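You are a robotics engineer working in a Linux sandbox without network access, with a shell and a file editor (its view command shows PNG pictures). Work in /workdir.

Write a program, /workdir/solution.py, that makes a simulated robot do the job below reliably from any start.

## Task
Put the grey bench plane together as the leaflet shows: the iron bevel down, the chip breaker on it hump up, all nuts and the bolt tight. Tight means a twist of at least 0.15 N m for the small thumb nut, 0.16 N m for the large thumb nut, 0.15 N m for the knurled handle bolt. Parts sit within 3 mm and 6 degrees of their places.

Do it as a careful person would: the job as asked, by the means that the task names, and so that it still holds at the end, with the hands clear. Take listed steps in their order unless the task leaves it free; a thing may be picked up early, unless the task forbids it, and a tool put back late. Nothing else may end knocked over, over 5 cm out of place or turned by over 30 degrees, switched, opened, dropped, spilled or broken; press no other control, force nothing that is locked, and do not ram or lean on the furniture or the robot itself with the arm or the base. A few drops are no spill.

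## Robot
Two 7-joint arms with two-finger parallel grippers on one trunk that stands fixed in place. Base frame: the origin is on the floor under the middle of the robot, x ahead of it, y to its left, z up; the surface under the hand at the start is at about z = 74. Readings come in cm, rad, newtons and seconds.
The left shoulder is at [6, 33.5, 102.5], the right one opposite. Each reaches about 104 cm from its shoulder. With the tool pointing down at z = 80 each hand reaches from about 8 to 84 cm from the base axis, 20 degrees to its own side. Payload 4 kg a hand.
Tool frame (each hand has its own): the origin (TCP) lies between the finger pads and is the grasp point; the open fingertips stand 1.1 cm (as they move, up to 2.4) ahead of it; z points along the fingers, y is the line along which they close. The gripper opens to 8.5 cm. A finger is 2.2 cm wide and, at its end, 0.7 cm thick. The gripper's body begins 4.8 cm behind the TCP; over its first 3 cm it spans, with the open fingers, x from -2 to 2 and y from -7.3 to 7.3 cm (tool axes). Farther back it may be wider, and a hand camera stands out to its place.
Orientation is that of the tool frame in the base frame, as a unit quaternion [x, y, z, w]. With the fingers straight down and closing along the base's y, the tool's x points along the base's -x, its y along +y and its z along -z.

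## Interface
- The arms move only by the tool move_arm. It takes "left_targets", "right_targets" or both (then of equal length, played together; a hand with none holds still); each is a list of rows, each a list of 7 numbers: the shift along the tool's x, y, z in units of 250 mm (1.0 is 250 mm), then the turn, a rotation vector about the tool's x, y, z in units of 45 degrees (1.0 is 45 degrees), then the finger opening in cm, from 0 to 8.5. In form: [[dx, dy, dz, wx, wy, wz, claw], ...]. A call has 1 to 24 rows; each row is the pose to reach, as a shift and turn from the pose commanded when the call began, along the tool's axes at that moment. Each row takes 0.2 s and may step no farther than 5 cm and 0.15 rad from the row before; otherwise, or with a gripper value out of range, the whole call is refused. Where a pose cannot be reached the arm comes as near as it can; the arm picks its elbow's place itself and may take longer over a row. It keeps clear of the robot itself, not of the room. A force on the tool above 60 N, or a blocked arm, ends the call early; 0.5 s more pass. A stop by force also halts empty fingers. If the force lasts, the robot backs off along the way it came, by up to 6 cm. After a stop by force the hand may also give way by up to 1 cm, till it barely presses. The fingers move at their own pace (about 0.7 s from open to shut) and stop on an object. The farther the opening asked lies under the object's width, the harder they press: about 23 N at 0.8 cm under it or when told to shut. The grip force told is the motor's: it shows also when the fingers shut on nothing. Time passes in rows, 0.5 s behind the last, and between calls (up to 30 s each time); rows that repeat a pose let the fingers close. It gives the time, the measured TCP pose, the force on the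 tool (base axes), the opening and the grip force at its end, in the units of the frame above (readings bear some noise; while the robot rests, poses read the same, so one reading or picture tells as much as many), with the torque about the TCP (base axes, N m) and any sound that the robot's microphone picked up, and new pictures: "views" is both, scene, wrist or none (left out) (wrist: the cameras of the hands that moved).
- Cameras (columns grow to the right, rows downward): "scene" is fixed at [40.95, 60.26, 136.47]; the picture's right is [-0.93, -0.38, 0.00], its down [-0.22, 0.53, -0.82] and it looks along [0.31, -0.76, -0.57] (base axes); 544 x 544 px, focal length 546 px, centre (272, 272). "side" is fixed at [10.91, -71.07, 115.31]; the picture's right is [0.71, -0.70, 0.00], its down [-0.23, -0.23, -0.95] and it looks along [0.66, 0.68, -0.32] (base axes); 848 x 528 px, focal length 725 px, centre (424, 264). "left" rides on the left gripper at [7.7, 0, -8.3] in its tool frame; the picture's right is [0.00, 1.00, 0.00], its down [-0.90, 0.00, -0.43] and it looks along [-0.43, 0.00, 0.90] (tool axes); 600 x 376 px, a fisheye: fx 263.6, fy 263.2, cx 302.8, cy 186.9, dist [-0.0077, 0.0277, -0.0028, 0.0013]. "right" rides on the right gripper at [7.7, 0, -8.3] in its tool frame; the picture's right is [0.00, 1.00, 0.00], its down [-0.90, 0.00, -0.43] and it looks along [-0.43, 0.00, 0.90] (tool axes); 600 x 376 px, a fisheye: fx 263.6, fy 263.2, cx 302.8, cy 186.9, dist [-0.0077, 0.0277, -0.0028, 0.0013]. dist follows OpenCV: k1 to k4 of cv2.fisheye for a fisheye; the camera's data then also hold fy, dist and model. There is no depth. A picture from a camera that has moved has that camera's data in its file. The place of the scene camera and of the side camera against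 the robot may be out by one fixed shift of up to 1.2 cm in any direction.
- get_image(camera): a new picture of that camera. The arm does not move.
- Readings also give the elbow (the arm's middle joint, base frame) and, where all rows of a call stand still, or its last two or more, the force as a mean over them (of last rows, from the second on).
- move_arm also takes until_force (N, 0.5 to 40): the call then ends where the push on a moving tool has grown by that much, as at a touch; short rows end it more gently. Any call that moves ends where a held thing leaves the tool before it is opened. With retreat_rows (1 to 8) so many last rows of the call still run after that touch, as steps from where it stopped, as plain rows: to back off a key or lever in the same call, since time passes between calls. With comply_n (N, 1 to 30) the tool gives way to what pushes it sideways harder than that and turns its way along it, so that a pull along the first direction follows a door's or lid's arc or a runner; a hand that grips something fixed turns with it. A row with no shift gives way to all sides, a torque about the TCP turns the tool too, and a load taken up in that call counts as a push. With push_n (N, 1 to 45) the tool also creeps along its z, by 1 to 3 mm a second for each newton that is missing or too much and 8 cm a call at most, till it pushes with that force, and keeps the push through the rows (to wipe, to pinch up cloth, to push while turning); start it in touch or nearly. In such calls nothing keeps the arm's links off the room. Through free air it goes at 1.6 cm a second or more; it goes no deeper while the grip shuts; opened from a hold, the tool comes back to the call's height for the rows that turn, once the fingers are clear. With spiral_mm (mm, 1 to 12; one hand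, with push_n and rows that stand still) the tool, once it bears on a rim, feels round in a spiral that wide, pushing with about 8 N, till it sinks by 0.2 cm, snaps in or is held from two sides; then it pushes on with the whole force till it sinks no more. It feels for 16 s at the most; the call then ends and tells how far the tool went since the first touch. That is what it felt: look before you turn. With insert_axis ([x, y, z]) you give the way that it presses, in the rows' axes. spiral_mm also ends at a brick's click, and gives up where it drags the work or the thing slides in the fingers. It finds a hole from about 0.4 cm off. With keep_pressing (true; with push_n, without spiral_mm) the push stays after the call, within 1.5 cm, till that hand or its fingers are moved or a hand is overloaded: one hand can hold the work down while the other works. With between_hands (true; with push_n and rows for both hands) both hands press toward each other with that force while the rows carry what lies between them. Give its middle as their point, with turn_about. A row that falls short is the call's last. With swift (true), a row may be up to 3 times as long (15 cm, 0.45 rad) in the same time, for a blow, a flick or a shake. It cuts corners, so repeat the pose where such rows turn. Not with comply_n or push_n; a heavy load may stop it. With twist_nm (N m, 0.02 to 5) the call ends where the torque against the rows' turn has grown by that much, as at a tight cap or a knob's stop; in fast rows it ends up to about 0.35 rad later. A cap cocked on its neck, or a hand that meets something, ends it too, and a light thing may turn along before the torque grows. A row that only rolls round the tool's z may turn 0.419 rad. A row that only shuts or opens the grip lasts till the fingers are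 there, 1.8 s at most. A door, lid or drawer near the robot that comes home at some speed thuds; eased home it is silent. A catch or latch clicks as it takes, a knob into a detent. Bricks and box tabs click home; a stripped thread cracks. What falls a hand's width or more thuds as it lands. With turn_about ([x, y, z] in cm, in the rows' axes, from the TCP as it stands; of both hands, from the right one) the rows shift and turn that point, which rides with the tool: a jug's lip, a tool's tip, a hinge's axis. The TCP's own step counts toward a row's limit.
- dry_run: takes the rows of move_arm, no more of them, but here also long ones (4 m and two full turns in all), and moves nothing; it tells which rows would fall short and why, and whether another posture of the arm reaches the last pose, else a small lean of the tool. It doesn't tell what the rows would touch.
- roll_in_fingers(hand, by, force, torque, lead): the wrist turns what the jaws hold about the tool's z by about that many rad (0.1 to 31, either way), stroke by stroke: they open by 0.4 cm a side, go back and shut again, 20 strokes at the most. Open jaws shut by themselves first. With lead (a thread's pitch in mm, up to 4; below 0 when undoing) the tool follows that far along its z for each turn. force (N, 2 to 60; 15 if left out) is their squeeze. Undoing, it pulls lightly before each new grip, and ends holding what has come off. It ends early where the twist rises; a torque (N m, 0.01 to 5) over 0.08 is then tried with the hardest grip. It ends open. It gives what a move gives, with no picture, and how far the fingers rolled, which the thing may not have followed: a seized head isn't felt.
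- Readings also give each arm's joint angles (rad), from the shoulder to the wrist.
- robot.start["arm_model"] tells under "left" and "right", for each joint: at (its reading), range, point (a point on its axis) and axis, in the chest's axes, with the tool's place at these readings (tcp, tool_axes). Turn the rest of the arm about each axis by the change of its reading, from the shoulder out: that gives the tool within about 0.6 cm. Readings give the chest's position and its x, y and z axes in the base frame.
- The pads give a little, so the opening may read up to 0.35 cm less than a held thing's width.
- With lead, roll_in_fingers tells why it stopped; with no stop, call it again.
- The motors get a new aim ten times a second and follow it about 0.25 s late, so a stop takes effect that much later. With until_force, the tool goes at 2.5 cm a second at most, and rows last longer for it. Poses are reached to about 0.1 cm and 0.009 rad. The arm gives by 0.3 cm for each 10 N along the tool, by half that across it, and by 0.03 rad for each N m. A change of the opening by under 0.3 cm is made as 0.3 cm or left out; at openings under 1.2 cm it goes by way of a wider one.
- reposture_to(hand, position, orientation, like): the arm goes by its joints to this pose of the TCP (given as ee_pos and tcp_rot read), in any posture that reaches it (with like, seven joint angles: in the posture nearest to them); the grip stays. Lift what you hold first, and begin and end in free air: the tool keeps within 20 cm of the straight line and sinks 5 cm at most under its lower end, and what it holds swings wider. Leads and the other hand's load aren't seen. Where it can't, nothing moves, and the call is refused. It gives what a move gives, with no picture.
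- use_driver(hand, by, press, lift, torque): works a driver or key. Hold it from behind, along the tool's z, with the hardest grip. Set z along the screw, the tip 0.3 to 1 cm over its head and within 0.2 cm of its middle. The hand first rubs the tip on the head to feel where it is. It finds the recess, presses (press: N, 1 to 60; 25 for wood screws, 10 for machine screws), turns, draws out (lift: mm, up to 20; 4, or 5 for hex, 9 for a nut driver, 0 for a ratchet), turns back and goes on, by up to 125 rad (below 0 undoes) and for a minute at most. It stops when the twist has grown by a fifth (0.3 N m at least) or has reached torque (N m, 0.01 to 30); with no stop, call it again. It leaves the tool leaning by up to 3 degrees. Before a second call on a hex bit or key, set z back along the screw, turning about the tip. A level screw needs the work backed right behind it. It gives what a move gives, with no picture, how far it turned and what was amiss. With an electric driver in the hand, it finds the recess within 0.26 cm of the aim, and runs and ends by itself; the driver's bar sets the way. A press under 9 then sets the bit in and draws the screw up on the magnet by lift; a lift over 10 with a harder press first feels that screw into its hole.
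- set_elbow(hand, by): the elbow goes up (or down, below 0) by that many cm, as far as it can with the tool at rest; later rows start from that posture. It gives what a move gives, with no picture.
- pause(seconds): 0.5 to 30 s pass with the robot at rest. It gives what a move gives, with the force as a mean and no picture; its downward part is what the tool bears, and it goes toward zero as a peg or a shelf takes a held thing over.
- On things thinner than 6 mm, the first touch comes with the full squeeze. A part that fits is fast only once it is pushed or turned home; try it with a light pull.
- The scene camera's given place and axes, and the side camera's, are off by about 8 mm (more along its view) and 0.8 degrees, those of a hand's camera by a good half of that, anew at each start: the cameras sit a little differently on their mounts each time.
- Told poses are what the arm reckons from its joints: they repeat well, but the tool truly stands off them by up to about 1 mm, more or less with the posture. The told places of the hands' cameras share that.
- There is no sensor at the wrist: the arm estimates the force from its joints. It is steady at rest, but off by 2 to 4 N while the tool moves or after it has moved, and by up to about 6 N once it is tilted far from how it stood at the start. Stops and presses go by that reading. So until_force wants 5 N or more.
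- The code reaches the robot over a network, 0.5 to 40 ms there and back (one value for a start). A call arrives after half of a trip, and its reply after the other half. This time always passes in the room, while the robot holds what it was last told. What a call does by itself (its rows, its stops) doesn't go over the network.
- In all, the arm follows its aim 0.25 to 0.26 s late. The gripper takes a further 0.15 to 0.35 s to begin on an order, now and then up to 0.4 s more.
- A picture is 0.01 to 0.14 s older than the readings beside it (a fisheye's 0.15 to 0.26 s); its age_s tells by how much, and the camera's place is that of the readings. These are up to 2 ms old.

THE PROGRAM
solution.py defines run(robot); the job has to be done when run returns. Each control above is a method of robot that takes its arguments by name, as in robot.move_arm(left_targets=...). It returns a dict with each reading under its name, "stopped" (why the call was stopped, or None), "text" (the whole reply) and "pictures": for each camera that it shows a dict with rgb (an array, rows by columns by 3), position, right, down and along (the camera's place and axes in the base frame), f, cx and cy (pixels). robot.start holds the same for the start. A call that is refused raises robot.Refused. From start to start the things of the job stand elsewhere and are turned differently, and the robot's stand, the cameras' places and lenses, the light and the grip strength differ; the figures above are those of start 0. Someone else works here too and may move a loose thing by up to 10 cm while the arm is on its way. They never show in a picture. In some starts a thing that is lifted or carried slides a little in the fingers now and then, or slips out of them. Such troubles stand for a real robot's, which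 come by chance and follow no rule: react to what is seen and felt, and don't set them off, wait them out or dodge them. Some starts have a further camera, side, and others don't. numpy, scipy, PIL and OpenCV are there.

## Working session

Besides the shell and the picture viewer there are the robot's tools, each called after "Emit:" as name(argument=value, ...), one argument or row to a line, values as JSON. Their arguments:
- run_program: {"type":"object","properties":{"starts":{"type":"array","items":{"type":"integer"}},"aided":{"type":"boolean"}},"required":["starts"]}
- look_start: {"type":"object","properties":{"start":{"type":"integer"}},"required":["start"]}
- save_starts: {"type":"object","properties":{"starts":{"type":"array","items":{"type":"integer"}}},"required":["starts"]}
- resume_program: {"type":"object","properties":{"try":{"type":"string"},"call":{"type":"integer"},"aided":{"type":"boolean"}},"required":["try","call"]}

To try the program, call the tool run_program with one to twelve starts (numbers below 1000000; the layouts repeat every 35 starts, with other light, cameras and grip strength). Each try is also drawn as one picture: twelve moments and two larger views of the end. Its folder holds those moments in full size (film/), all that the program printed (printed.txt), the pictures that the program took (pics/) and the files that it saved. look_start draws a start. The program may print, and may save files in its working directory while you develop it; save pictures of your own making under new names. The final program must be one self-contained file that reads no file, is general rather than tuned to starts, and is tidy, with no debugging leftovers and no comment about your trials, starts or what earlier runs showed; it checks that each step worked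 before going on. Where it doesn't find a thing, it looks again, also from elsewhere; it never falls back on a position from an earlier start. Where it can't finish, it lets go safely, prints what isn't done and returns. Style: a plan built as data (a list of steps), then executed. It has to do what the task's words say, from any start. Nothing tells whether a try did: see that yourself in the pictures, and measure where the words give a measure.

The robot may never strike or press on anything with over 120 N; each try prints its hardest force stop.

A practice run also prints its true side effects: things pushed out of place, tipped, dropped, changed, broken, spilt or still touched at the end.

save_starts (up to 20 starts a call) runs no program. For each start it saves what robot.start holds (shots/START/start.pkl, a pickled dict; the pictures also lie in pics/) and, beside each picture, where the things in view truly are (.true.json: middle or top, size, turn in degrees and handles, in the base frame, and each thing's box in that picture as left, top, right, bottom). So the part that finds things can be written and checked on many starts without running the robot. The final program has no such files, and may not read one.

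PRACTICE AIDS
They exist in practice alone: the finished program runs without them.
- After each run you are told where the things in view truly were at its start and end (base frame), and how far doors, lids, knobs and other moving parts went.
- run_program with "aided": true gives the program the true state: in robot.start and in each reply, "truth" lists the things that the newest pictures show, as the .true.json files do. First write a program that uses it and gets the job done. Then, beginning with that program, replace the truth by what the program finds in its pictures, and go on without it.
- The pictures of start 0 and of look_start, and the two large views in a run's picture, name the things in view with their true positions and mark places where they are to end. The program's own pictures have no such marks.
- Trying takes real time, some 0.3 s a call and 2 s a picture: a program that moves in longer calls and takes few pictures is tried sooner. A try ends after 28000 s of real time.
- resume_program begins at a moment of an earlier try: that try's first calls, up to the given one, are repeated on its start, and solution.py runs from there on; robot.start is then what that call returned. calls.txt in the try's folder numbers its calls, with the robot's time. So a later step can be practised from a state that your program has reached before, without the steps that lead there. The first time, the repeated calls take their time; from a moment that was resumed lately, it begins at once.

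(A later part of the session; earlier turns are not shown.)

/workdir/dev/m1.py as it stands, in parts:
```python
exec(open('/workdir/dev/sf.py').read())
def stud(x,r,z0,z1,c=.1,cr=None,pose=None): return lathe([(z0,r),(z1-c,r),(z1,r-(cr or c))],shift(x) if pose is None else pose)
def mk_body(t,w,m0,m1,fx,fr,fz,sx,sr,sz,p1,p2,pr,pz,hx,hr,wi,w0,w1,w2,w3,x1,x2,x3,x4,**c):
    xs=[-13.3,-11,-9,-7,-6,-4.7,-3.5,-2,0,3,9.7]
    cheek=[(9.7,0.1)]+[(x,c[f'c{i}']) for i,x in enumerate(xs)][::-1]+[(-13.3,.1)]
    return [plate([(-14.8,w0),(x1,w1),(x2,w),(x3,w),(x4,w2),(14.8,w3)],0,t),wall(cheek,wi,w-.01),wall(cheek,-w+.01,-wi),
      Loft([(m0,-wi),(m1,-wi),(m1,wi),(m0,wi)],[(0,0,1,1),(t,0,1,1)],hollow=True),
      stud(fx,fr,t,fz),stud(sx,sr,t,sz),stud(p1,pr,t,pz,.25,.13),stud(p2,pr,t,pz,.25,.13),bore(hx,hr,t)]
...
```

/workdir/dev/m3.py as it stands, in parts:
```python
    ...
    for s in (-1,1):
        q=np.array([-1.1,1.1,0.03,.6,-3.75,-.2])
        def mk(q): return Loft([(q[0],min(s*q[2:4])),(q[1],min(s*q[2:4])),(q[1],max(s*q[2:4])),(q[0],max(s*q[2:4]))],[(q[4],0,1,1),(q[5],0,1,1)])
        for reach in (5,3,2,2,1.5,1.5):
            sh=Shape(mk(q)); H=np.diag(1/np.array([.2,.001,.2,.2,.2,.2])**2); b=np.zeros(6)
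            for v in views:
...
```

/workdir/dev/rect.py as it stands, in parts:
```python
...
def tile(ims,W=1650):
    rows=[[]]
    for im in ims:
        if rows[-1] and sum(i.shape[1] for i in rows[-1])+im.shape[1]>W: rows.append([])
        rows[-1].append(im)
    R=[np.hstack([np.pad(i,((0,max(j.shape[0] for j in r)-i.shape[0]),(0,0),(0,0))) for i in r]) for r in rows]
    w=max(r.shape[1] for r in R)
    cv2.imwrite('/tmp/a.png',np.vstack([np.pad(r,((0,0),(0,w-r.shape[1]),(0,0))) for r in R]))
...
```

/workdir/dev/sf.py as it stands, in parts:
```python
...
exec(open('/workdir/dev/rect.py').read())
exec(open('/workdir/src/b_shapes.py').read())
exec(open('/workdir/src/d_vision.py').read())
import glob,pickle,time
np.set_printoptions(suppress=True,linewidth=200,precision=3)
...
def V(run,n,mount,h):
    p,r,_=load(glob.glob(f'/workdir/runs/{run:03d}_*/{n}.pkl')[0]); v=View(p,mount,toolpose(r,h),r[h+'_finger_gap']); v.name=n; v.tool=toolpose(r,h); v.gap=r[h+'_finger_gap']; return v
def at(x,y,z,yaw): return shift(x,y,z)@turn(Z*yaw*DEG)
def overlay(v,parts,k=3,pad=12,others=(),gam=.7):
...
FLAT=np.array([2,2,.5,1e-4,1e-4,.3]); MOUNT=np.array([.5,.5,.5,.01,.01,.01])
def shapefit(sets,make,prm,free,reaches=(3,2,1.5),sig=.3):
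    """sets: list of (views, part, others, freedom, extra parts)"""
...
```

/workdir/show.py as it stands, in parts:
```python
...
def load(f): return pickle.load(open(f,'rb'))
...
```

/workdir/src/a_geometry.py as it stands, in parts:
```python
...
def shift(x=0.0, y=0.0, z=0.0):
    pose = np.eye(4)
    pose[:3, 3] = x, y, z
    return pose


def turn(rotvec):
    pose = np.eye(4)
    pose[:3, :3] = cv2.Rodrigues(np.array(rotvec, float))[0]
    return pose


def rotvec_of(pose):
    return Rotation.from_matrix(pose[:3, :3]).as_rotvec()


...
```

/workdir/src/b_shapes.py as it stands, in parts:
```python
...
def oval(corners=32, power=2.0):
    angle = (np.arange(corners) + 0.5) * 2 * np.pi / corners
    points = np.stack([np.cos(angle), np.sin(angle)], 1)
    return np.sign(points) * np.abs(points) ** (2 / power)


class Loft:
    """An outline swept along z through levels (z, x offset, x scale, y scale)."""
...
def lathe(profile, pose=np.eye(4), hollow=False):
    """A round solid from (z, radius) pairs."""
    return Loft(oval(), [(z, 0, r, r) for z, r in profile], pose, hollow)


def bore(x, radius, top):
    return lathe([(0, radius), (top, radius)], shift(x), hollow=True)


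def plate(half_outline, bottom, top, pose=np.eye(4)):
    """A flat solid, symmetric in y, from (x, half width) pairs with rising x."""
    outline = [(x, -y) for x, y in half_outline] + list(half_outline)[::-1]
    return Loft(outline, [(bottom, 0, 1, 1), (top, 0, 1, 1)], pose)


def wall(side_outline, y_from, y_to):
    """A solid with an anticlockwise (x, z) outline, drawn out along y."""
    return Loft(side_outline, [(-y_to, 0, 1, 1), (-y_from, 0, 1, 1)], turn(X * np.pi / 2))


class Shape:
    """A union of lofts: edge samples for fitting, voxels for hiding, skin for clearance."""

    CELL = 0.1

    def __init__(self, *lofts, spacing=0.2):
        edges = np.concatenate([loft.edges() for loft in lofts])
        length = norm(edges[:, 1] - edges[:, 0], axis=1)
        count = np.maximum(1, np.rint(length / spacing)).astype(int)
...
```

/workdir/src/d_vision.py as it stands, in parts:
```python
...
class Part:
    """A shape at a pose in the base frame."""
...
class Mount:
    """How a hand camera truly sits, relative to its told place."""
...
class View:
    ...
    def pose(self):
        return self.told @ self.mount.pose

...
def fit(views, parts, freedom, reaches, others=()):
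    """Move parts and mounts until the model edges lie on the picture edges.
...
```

View /tmp/a.png

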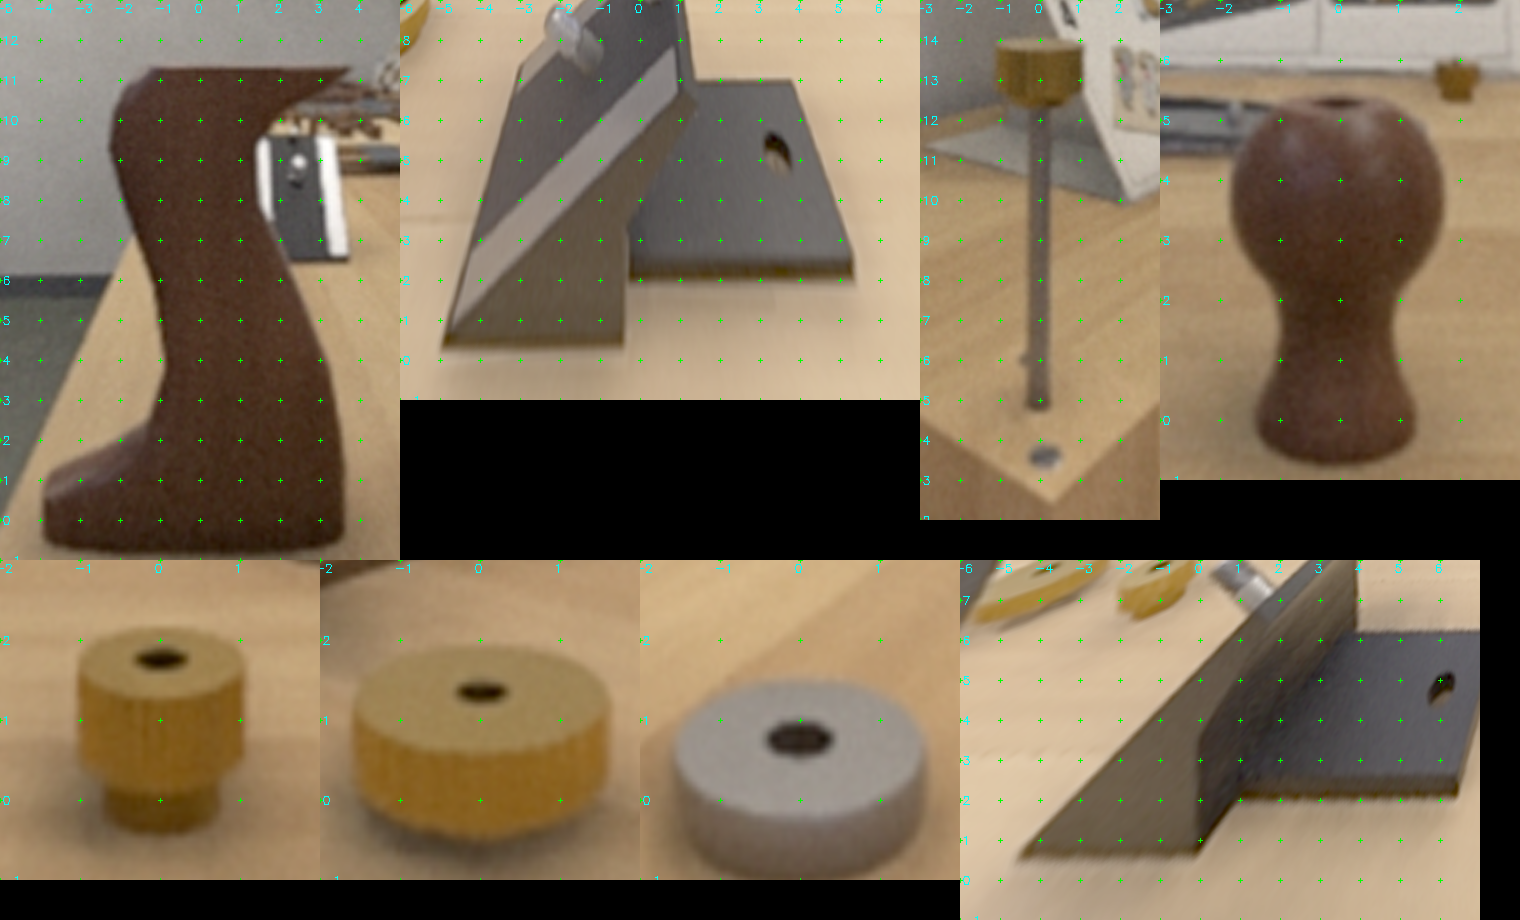

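```bash
cd /workdir; sed -i 's/q=np.array(\[-1.1,1.1,0.03,.6,-3.75,-.2\])/q=np.array([-1.1,1.1,0.03,.55,-3.75,-.25]) if g<6 else np.array([-1.05,1.05,0.02,.55,-3.8,-.25])/; s/\[.2,.001,.2,.2,.2,.2\]/[.2,.2,.001,.2,.2,.2]/; s/for reach in (5,3,2,2,1.5,1.5)/for reach in (7,5,4,3,2,2,1.5,1.5)/' dev/m3.py; python3 dev/m3.py | tail -8
cat > dev/m5.py <<'E'
__name__='x'; exec(open('/workdir/dev/m1.py').read())
M5,M18,PA,PB,pb,pi,pk,pc=pickle.load(open('dev/m1.pkl','rb')); M30=pickle.load(open('dev/m3.pkl','rb'))
M18=shift(.47,-.07,.17)@turn([-.007,.002,0])
Sb=Shape(*mk_body(**pb)); FLAT[2]=1e-4
SM=np.array([.05,.05,.02,.001,.001,.001])
def fr(ps,m=None): return {**{p:(shift(*p.middle),FLAT) for p in ps},**({m:(None,MOUNT)} if m else {})}
def split(vs):
    for v in vs: m=Mount(); m.pose=v.mount.pose; v.mount=m
    return {v.mount:(None,SM*.4) for v in vs}
def mk_frog(x0,xb,zb,xt,zt,xu,zu,w,tw,tt,te,hr,s1,h1,r1,s2,h2,r2,ws):
    F=shift(x0)@turn(-Y*np.pi/4)
    return [wall([(x0,0),(xb,0),(xb,zb),(xu,zu),(x0+zt,zt)],-w,w),plate([(xb-.3,tw),(te,tw)],0,tt),bore(0,hr,tt),stud(0,r1,0,h1,pose=F@shift(s1)),stud(0,r2,0,h2,.25,.13,pose=F@shift(s2))]
pf=dict(x0=-9.6,xb=-4.7,zb=3,xt=0,zt=6.4,xu=-2.8,zu=6,w=2.6,tw=1.75,tt=.6,te=1.35,hr=.45,s1=5,h1=2.4,r1=.36,s2=8,h2=1.4,r2=.3,ws=0)
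m=Mount(); vs=[V(5,f'frog{i}',m,'right') for i in (0,1,2,3,6,7,9,10,11,12,13,15)]
ps=[Part(Shape(*mk_frog(**pf)),at(54.5,-26.2,74,-90)),Part(Sb,at(62.2,2.9,74,-74))]
fit(vs,ps,fr(ps,m),[14,10,8,5,3]); print(m.pose[:3,3],rotvec_of(m.pose))
shapefit([(vs,ps[0],ps,fr(ps,m),ps[1:])],mk_frog,pf,list(pf),(8,6,5,4,3,2)); print(m.pose[:3,3],rotvec_of(m.pose),ps[0].pose[:3,3])
shapefit([(vs,ps[0],[],split(vs),[])],mk_frog,pf,list(pf),(3,3,2,2,1.5,1.5))
ims=[overlay(vs[i],ps[:1],2.2,gam=.55) for i in (0,7,9,10,11)]
ZS=[0,.9,1.5,2.1,2.7,3.8,5.5,7.5,8.4,9.3,9.8,10.3,10.9,11.4]
def mk_handle(pw,hr,**c): return [Loft(oval(32,pw),[(z,(c[f'a{i}']+c[f'b{i}'])/2,(c[f'b{i}']-c[f'a{i}'])/2,c[f'w{i}']) for i,z in enumerate(ZS)]),lathe([(10,hr),(11.4,hr)],hollow=True)]
ph=dict(pw=3.5,hr=.38)
for i,(a,b) in enumerate([(-3.85,3.65),(-3.85,3.65),(-2.8,3.6),(-1.4,3.55),(-1.05,3.5),(-.8,3.25),(-1,2.5),(-1.65,1.55),(-2,1.45),(-2.2,1.45),(-2.2,1.6),(-2.05,2.1),(-1.7,3),(-1.2,3.8)]): ph.update({f'a{i}':a,f'b{i}':b,f'w{i}':1.15})
m=Mount(); m.pose=M18; vs=[V(5,f'handle{i}',m,'left') for i in (0,1,2,3,5,6,7,8)]
ps=[Part(Shape(*mk_handle(**ph)),at(49.5,5.7,74,2)),Part(Sb,at(62.2,2.9,74,-74))]
shapefit([(vs,ps[0],ps,fr(ps,m),ps[1:])],mk_handle,ph,list(ph),(8,5,4,3),.08); print(ps[0].pose[:3,3])
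shapefit([(vs,ps[0],[],split(vs),[])],mk_handle,ph,list(ph),(3,2,2,1.5),.08)
ims+=[overlay(vs[i],ps[:1],2,gam=.6) for i in (0,2,3,4,5,6)]
def mk_nut(h,r,c,rc,hr): return [lathe([(0,rc),(c,rc),(c,r),(h,r)]),bore(0,hr,h)]
def mk_ring(h,r,hr): return [lathe([(0,r),(h,r)]),bore(0,hr,h)]
for n,ids,xy,mk,p in (('nut',(0,1,3),(48.6,8.9),mk_nut,dict(h=1.8,r=1.05,c=.6,rc=.72,hr=.33)),('big',(0,1,2,3),(49.2,18.6),mk_nut,dict(h=1.4,r=1.6,c=.4,rc=.9,hr=.33)),('ring',(0,1,2),(58.4,5.1),mk_ring,dict(h=.8,r=1.6,hr=.42))):
    m=Mount(); m.pose=M30; vs=[V(7,f'{n}{i}',m,'left') for i in ids]; ps=[Part(Shape(*mk(**p)),at(*xy,74,0))]
    fit(vs,ps,fr(ps),[5,3]); shapefit([(vs,ps[0],[],split(vs),[])],mk,p,list(p),(3,2,2,1.5),.1); ims.append(overlay(vs[1],ps,3))
KZ=[0,.3,.8,1.4,2,2.5,3,3.6,4.2,4.7,5.05,5.2]
def mk_knob(hr,**c): return [lathe([(z,c[f'r{i}']) for i,z in enumerate(KZ)]),bore(0,hr,5.2)]
pn=dict(hr=.43,**{f'r{i}':r for i,r in enumerate([1.35,1.33,1.05,.93,1.02,1.4,1.67,1.77,1.65,1.35,.95,.65])})
def mk_bolt(h,r,c,rs): return [lathe([(4.5,rs),(c,rs),(c,r),(h,r)])]
po=dict(h=13.2,r=1.08,c=12,rs=.28)
m=Mount(); vk=[V(7,f'knob{i}',m,'right') for i in range(5)]; vb=[V(7,f'bolt{i}',m,'right') for i in (0,1,3)]
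ps=[Part(Shape(*mk_knob(**pn)),at(51.1,-6.1,74,0)),Part(Shape(*mk_bolt(**po)),at(71,-28.5,74.6,0)),Part(Sb,at(71.6,5.3,74,-94)),Part(Shape(*mk_frog(**pf)),at(49.5,-26.2,74,-90))]
fit(vk+vb,ps,fr(ps,m),[12,8,5,3,2]); print(m.pose[:3,3],[p.pose[:3,3] for p in ps])
shapefit([(vk,ps[0],[],split(vk),[])],mk_knob,pn,list(pn),(3,2,2,1.5),.1); ims+=[overlay(vk[i],ps[:1],3) for i in (0,1)]
shapefit([(vb,ps[1],[],split(vb),[])],mk_bolt,po,list(po),(3,2,2,1.5),.1); ims+=[overlay(vb[1],ps[1:2],2)]
tile(ims)
E
python3 dev/m5.py
```

```text
8.52 -1 [-1.156  1.281  0.02   0.522 -3.864  0.118]
8.52 1 [-1.049  1.331  0.02   0.519 -3.902  0.012]
8.53 -1 [-1.219  1.217  0.02   0.519 -3.823  0.107]
8.53 1 [-1.116  1.285  0.02   0.512 -3.9   -0.018]
2.04 -1 [-1.99   0.946  0.03   0.657 -3.6   -0.088]
2.04 1 [-1.135  1.795  0.03   0.496 -4.557 -0.019]
5.04 -1 [-1.391  1.324  0.03   0.534 -3.977 -0.472]
5.04 1 [-1.085  1.445  0.03   0.521 -4.127 -0.049]
[-0.116 -0.26  -0.318] [-0.011  0.004 -0.003]
med res 0.916 {'x0': -9.847, 'xb': -4.936, 'zb': 3.152, 'xt': 0.0, 'zt': 6.49, 'xu': -3.113, 'zu': 6.106, 'w': 2.569, 'tw': 1.864, 'tt': 0.531, 'te': 1.491, 'hr': 0.454, 's1': 5.354, 'h1': 2.268, 'r1': 0.32, 's2': 8.334, 'h2': 1.388, 'r2': 0.245, 'ws': 0.0}
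[-0.151 -0.232 -0.358] [-0.011  0.004 -0.004] [ 54.488 -26.379  74.   ]
med res 0.308 {'x0': -9.976, 'xb': -5.014, 'zb': 3.065, 'xt': 0.0, 'zt': 6.477, 'xu': -3.148, 'zu': 6.04, 'w': 2.584, 'tw': 1.8, 'tt': 0.73, 'te': 1.397, 'hr': 0.436, 's1': 5.38, 'h1': 2.164, 'r1': 0.37, 's2': 8.385, 'h2': 1.303, 'r2': 0.285, 'ws': 0.0}
med res 0.458 {'pw': 3.594, 'hr': 0.342, 'a0': -3.817, 'b0': 3.599, 'w0': 1.171, 'a1': -3.835, 'b1': 3.587, 'w1': 1.15, 'a2': -2.842, 'b2': 3.593, 'w2': 1.158, 'a3': -1.486, 'b3': 3.521, 'w3': 1.149, 'a4': -1.17, 'b4': 3.44, 'w4': 1.151, 'a5': -0.905, 'b5': 3.246, 'w5': 1.128, 'a6': -1.043, 'b6': 2.577, 'w6': 1.099, 'a7': -1.655, 'b7': 1.62, 'w7': 1.185, 'a8': -1.982, 'b8': 1.469, 'w8': 1.182, 'a9': -2.232, 'b9': 1.373, 'w9': 1.179, 'a10': -2.21, 'b10': 1.614, 'w10': 1.162, 'a11': -2.146, 'b11': 2.131, 'w11': 1.172, 'a12': -1.799, 'b12': 3.089, 'w12': 1.173, 'a13': -1.309, 'b13': 3.83, 'w13': 1.212}
[49.467  5.655 74.   ]
med res 0.272 {'pw': 3.617, 'hr': 0.353, 'a0': -3.833, 'b0': 3.553, 'w0': 1.156, 'a1': -3.867, 'b1': 3.565, 'w1': 1.146, 'a2': -2.876, 'b2': 3.559, 'w2': 1.144, 'a3': -1.572, 'b3': 3.507, 'w3': 1.144, 'a4': -1.235, 'b4': 3.409, 'w4': 1.144, 'a5': -0.916, 'b5': 3.217, 'w5': 1.143, 'a6': -1.061, 'b6': 2.559, 'w6': 1.091, 'a7': -1.669, 'b7': 1.605, 'w7': 1.233, 'a8': -1.992, 'b8': 1.429, 'w8': 1.203, 'a9': -2.262, 'b9': 1.323, 'w9': 1.184, 'a10': -2.245, 'b10': 1.587, 'w10': 1.159, 'a11': -2.175, 'b11': 2.082, 'w11': 1.166, 'a12': -1.862, 'b12': 3.125, 'w12': 1.174, 'a13': -1.362, 'b13': 3.776, 'w13': 1.21}
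med res 0.11 {'h': 1.763, 'r': 1.036, 'c': 0.657, 'rc': 0.776, 'hr': 0.324}
med res 0.122 {'h': 1.375, 'r': 1.586, 'c': 0.472, 'rc': 0.819, 'hr': 0.323}
med res 0.114 {'h': 0.768, 'r': 1.556, 'hr': 0.431}
[ 0.093 -0.25   0.334] [array([51.095, -6.062, 74.   ]), array([ 70.991, -28.566,  74.6  ]), array([71.68 ,  5.249, 74.   ]), array([ 49.41 , -26.404,  74.   ])]
med res 0.185 {'hr': 0.419, 'r0': 1.342, 'r1': 1.272, 'r2': 1.047, 'r3': 0.935, 'r4': 0.993, 'r5': 1.303, 'r6': 1.633, 'r7': 1.789, 'r8': 1.697, 'r9': 1.427, 'r10': 1.098, 'r11': 0.786}
med res 0.119 {'h': 13.182, 'r': 1.09, 'c': 12.099, 'rs': 0.278}
```

View /tmp/a.png

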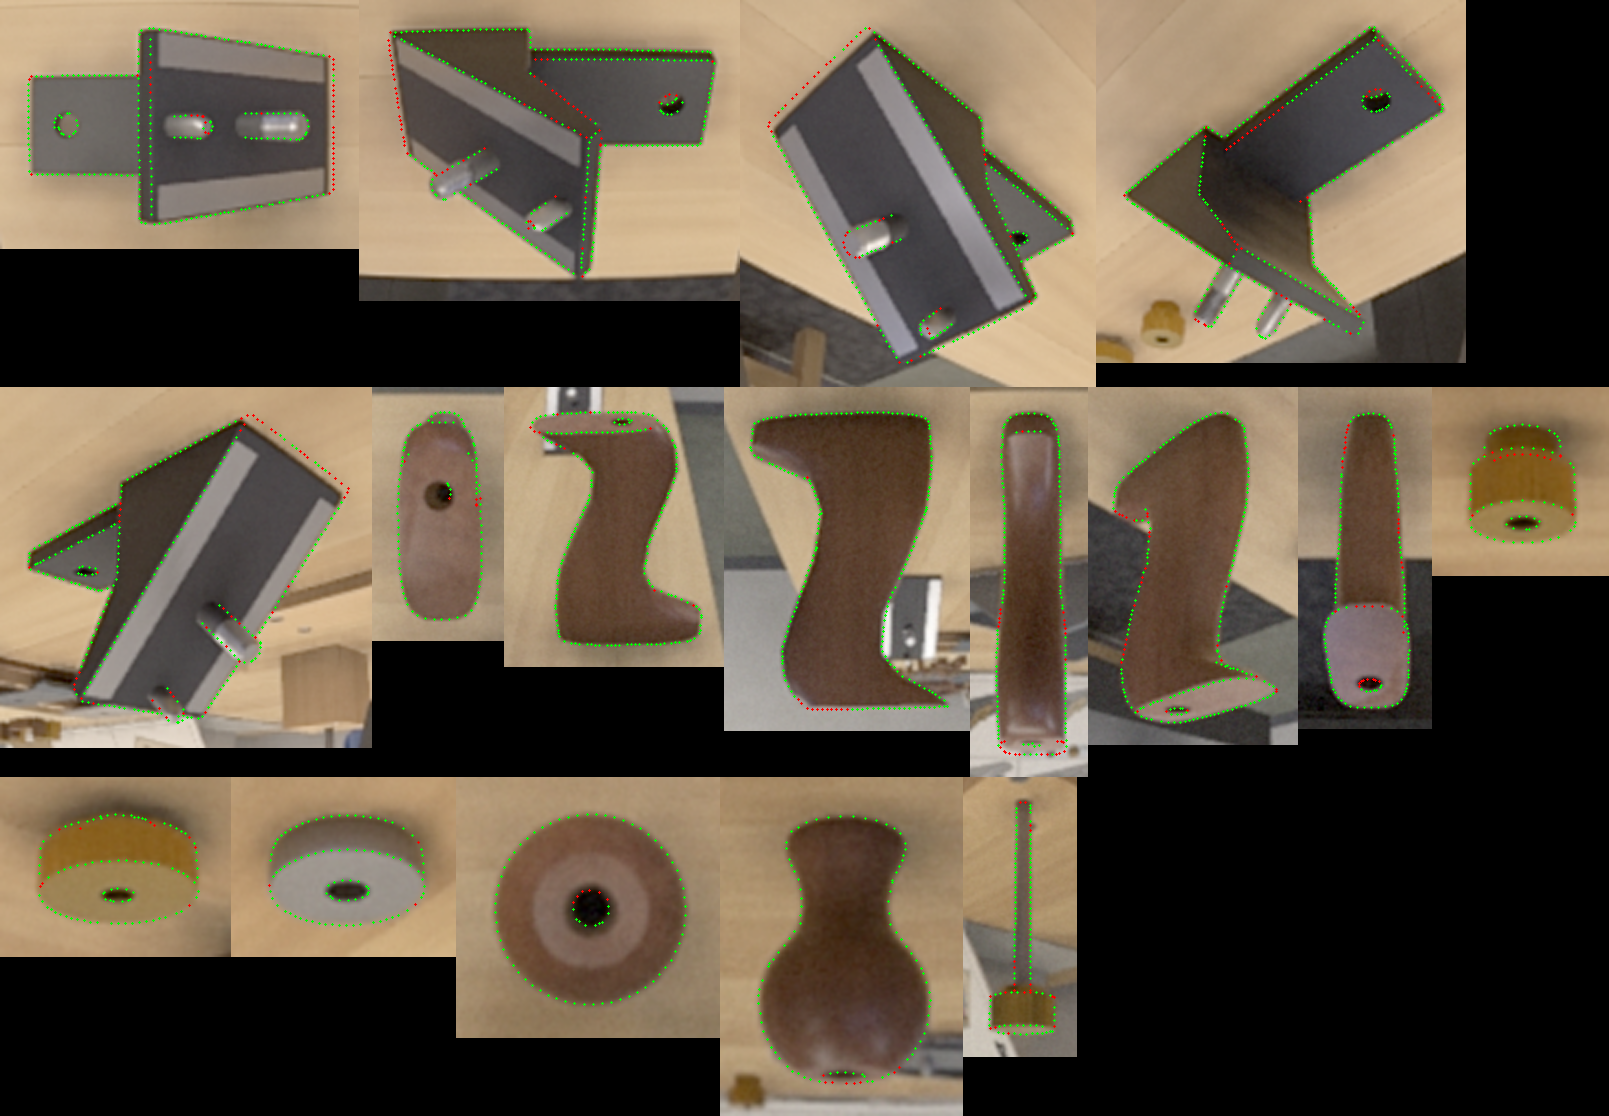

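```bash
cd /workdir; python3 - <<'E'
s=open('src/b_shapes.py').read()
i=s.index('def plate('); j=s.index('class Shape')
open('dev/oldprims.py','w').write(s[i:j])
s=s[:i]+'''def bar(sections, pose=np.eye(4)):
    """A solid of rectangular sections (x, bottom, top, half width)."""
    levels = [(x, -(low + high) / 2, (high - low) / 2, half) for x, low, high, half in sections]
    return Loft([(-1, -1), (1, -1), (1, 1), (-1, 1)], levels, pose @ turn(Y * np.pi / 2))


def pin(radius, height, pose, taper=0.1):
    return lathe([(0, radius), (height - taper, radius), (height, radius - 0.11)], pose)


'''+s[j:]
open('src/b_shapes.py','w').write(s)
s=open('dev/sf.py').read()
s=s.replace("import glob,","exec(open('/workdir/dev/oldprims.py').read())\nimport glob,")
open('dev/sf.py','w').write(s)
s=open('dev/m5.py').read()
head=s[:s.index('def mk_frog')]
open('dev/m6.py','w').write(head+'''
def mk_frog(x0,xn,xb,zb,zt,xu,zu,w,tw,tt,te,hr,s1,h1,r1,s2,h2,r2,a0,a1,sy,sw):
    F=shift(x0)@turn(-Y*np.pi/4); xt=x0+zt
    return [bar([(xn,0,xn-x0,w),(xb,0,xb-x0,w),(xb+.01,zb,xb+.01-x0,w),(xt,zb+(zu-zb)*(xt-xb)/(xu-xb),zt,w),(xu,zu,zu+.01,w)]),bar([(xb-.3,0,tt,tw),(te,0,tt,tw)]),bore(0,hr,tt),pin(r1,h1,F@shift(s1)),pin(r2,h2,F@shift(s2),.25)]+[bar([(a0,-.3,.01,sw),(a1,-.3,.01,sw)],F@shift(0,y)) for y in (sy,-sy)]
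def mk_frog(x0,xn,xb,zb,zt,xu,zu,w,tw,tt,te,hr,s1,h1,r1,s2,h2,r2,a0,a1,sy,sw):
    F=shift(x0)@turn(-Y*np.pi/4); xt=x0+zt
    return [bar([(xn,0,xn-x0,w),(xb,0,xb-x0,w),(xb+.01,zb,xb+.01-x0,w),(xt,zb+(zu-zb)*(xt-xb)/(xu-xb),zt,w),(xu,zu,zu+.01,w)]),bar([(xb-.3,0,tt,tw),(te,0,tt,tw)]),bore(0,hr,tt),pin(r1,h1,F@shift(s1)),pin(r2,h2,F@shift(s2),.25)]+[bar([(a0,0,.01,sw),(a1,0,.01,sw)],F@shift(0,y)) for y in (sy,-sy)]
pf=dict(x0=-9.95,xn=-9.7,xb=-5,zb=3.05,zt=6.45,xu=-3.1,zu=6.05,w=2.6,tw=1.8,tt=.6,te=1.4,hr=.44,s1=5.35,h1=2.3,r1=.37,s2=8.35,h2=1.4,r2=.3,a0=.55,a1=8.9,sy=2.05,sw=.45)
m=Mount(); m.pose=shift(-.15,-.23,-.36)@turn([-.011,.004,-.004]); vs=[V(5,f'frog{i}',m,'right') for i in (0,1,2,3,6,7,9,10,11,12,13,15)]
ps=[Part(Shape(*mk_frog(**pf)),at(54.49,-26.38,74,-90)),Part(Sb,at(62.2,2.9,74,-74))]
FLAT[2]=.2
shapefit([(vs,ps[0],ps,fr(ps,m),ps[1:])],mk_frog,pf,list(pf),(4,3,2,2)); print(m.pose[:3,3],rotvec_of(m.pose),ps[0].pose[:3,3])
shapefit([(vs,ps[0],[],split(vs),[])],mk_frog,pf,list(pf),(3,3,2,2,2,2,1.5,1.5,1.5,1.5))
ims=[overlay(vs[i],ps[:1],2.6,gam=.55) for i in (0,7,9,10,11)]
def mk_cap(t,w,x0,xn,x1,x2,w2,x3,w3,x4,w4,x5,w5,r1,r2,h,zn,zm): return [bar([(x0,0,zn,w),(-4.6,0,zm,w),(xn,0,t,w),(x1,0,t,w),(x2,0,t,w2),(x3,0,t,w3),(x4,0,t,w4),(x5,0,t,w5)]),bore(0,r1,t),bore(h,r2,t)]
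pc.update(zm=.6,zn=.2,x0=-5)
def mk_brk(t,w,x0,x1,x2,w2,r1,r2,h): return [bar([(x0,0,.05,w),(-5.4,.25,.42,w),(-4.9,.32,.5,w),(-4,0,t,w),(x1,0,t,w),(x2,0,t,w2)]),bore(0,r1,t),bore(h,r2,t)]
def mk_iron(t,w,x0,x1,x2,w2,r1,r2,h): return [bar([(x0,t-.02,t,w),(x0+.55,0,t,w),(x1,0,t,w),(x2,0,t,w2)]),bore(0,r1,t),bore(h,r2,t)]
pi['t']=.28; pk['t']=.18
S=Sb,Shape(*mk_iron(**pi)),Shape(*mk_brk(**pk)),Shape(*mk_cap(**pc))
PB=[at(62.2,2.9,74,-74),at(74,32.5,75.6,-90),at(65,30.38,75.6,-90),at(55.5,31.75,75.6,-90.3)]
sets=[]
for run,names,M,PP in ((4,'body0 body3 body4 body7 toe0 toe2 heel0 heel2 rack0 rack4 iron0 brk0',M5,PA),(5,'cap0 cap1 cap3 cap4 cap5 cap6 brk1 brk2 brk3 brk4 bevel1',M18,PB)):
    ps=[Part(s,p) for s,p in zip(S,PP)]; m=Mount(); m.pose=M; vs=[V(run,n,m,'left') for n in names.split()]; f=split(vs)
    fit(vs,ps,{**{k:(None,SM*2) for k in f},**fr(ps)},[6,4,3,2]); sets.append((vs,ps,f))
for i,mk,p in ((1,mk_iron,pi),(2,mk_brk,pk),(3,mk_cap,pc)):
    shapefit([(vs,ps[i],ps,f,[]) for vs,ps,f in sets],mk,p,list(p),(3,2,2,1.5,1.5))
    ims.append(overlay(sets[1][0][(0,10,7,2)[i]],[sets[1][1][i]],2.5))
shapefit([(vs,ps[0],ps,f,[]) for vs,ps,f in sets[:1]],mk_body,pb,list(pb),(2,2,1.5,1.5))
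tile(ims)
''')
E
python3 dev/m6.py
```

```text
med res 0.611 {'x0': -9.971, 'xn': -9.736, 'xb': -5.002, 'zb': 3.077, 'zt': 6.432, 'xu': -3.151, 'zu': 6.089, 'w': 2.578, 'tw': 1.8, 'tt': 0.705, 'te': 1.411, 'hr': 0.442, 's1': 5.36, 'h1': 2.197, 'r1': 0.343, 's2': 8.373, 'h2': 1.369, 'r2': 0.25, 'a0': 0.671, 'a1': 8.887, 'sy': 2.07, 'sw': 0.486}
[-0.143 -0.156 -0.446] [-0.008  0.003 -0.008] [ 54.503 -26.429  74.084]
med res 0.221 {'x0': -10.024, 'xn': -9.751, 'xb': -5.064, 'zb': 3.115, 'zt': 6.469, 'xu': -3.151, 'zu': 6.046, 'w': 2.595, 'tw': 1.798, 'tt': 0.742, 'te': 1.39, 'hr': 0.44, 's1': 5.393, 'h1': 2.138, 'r1': 0.391, 's2': 8.432, 'h2': 1.263, 'r2': 0.283, 'a0': 0.749, 'a1': 8.944, 'sy': 2.081, 'sw': 0.494}
med res 0.157 {'t': 0.251, 'w': 2.562, 'x0': -6.011, 'x1': 8.159, 'x2': 10.536, 'w2': 1.572, 'r1': 0.437, 'r2': 0.336, 'h': 3.023}
med res 0.225 {'t': 0.179, 'w': 2.553, 'x0': -5.851, 'x1': 4.744, 'x2': 6.347, 'w2': 1.651, 'r1': 0.43, 'r2': 0.369, 'h': 3.027}
med res 0.281 {'t': 0.83, 'w': 2.408, 'x0': -4.954, 'xn': -3.971, 'x1': -0.805, 'x2': 0.787, 'w2': 1.864, 'x3': 1.966, 'w3': 1.269, 'x4': 4.815, 'w4': 1.148, 'x5': 5.446, 'w5': 0.546, 'r1': 0.471, 'r2': 0.395, 'h': 2.995, 'zn': 0.538, 'zm': 0.668}
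med res 0.159 {'t': 0.492, 'w': 3.101, 'm0': -7.815, 'm1': -6.261, 'fx': -12.228, 'fr': 0.378, 'fz': 7.239, 'sx': 3.591, 'sr': 0.292, 'sz': 2.103, 'p1': 7.582, 'p2': 12.999, 'pr': 0.31, 'pz': 1.392, 'hx': 10.601, 'hr': 0.333, 'wi': 2.689, 'w0': 1.405, 'w1': 2.49, 'w2': 2.399, 'w3': 1.141, 'x1': -14.402, 'x2': -13.62, 'x3': 11.801, 'x4': 14.288, 'c0': 0.781, 'c1': 1.17, 'c2': 2.147, 'c3': 3.788, 'c4': 4.311, 'c5': 4.581, 'c6': 4.489, 'c7': 3.772, 'c8': 2.135, 'c9': 1.145, 'c10': 0.763}
```

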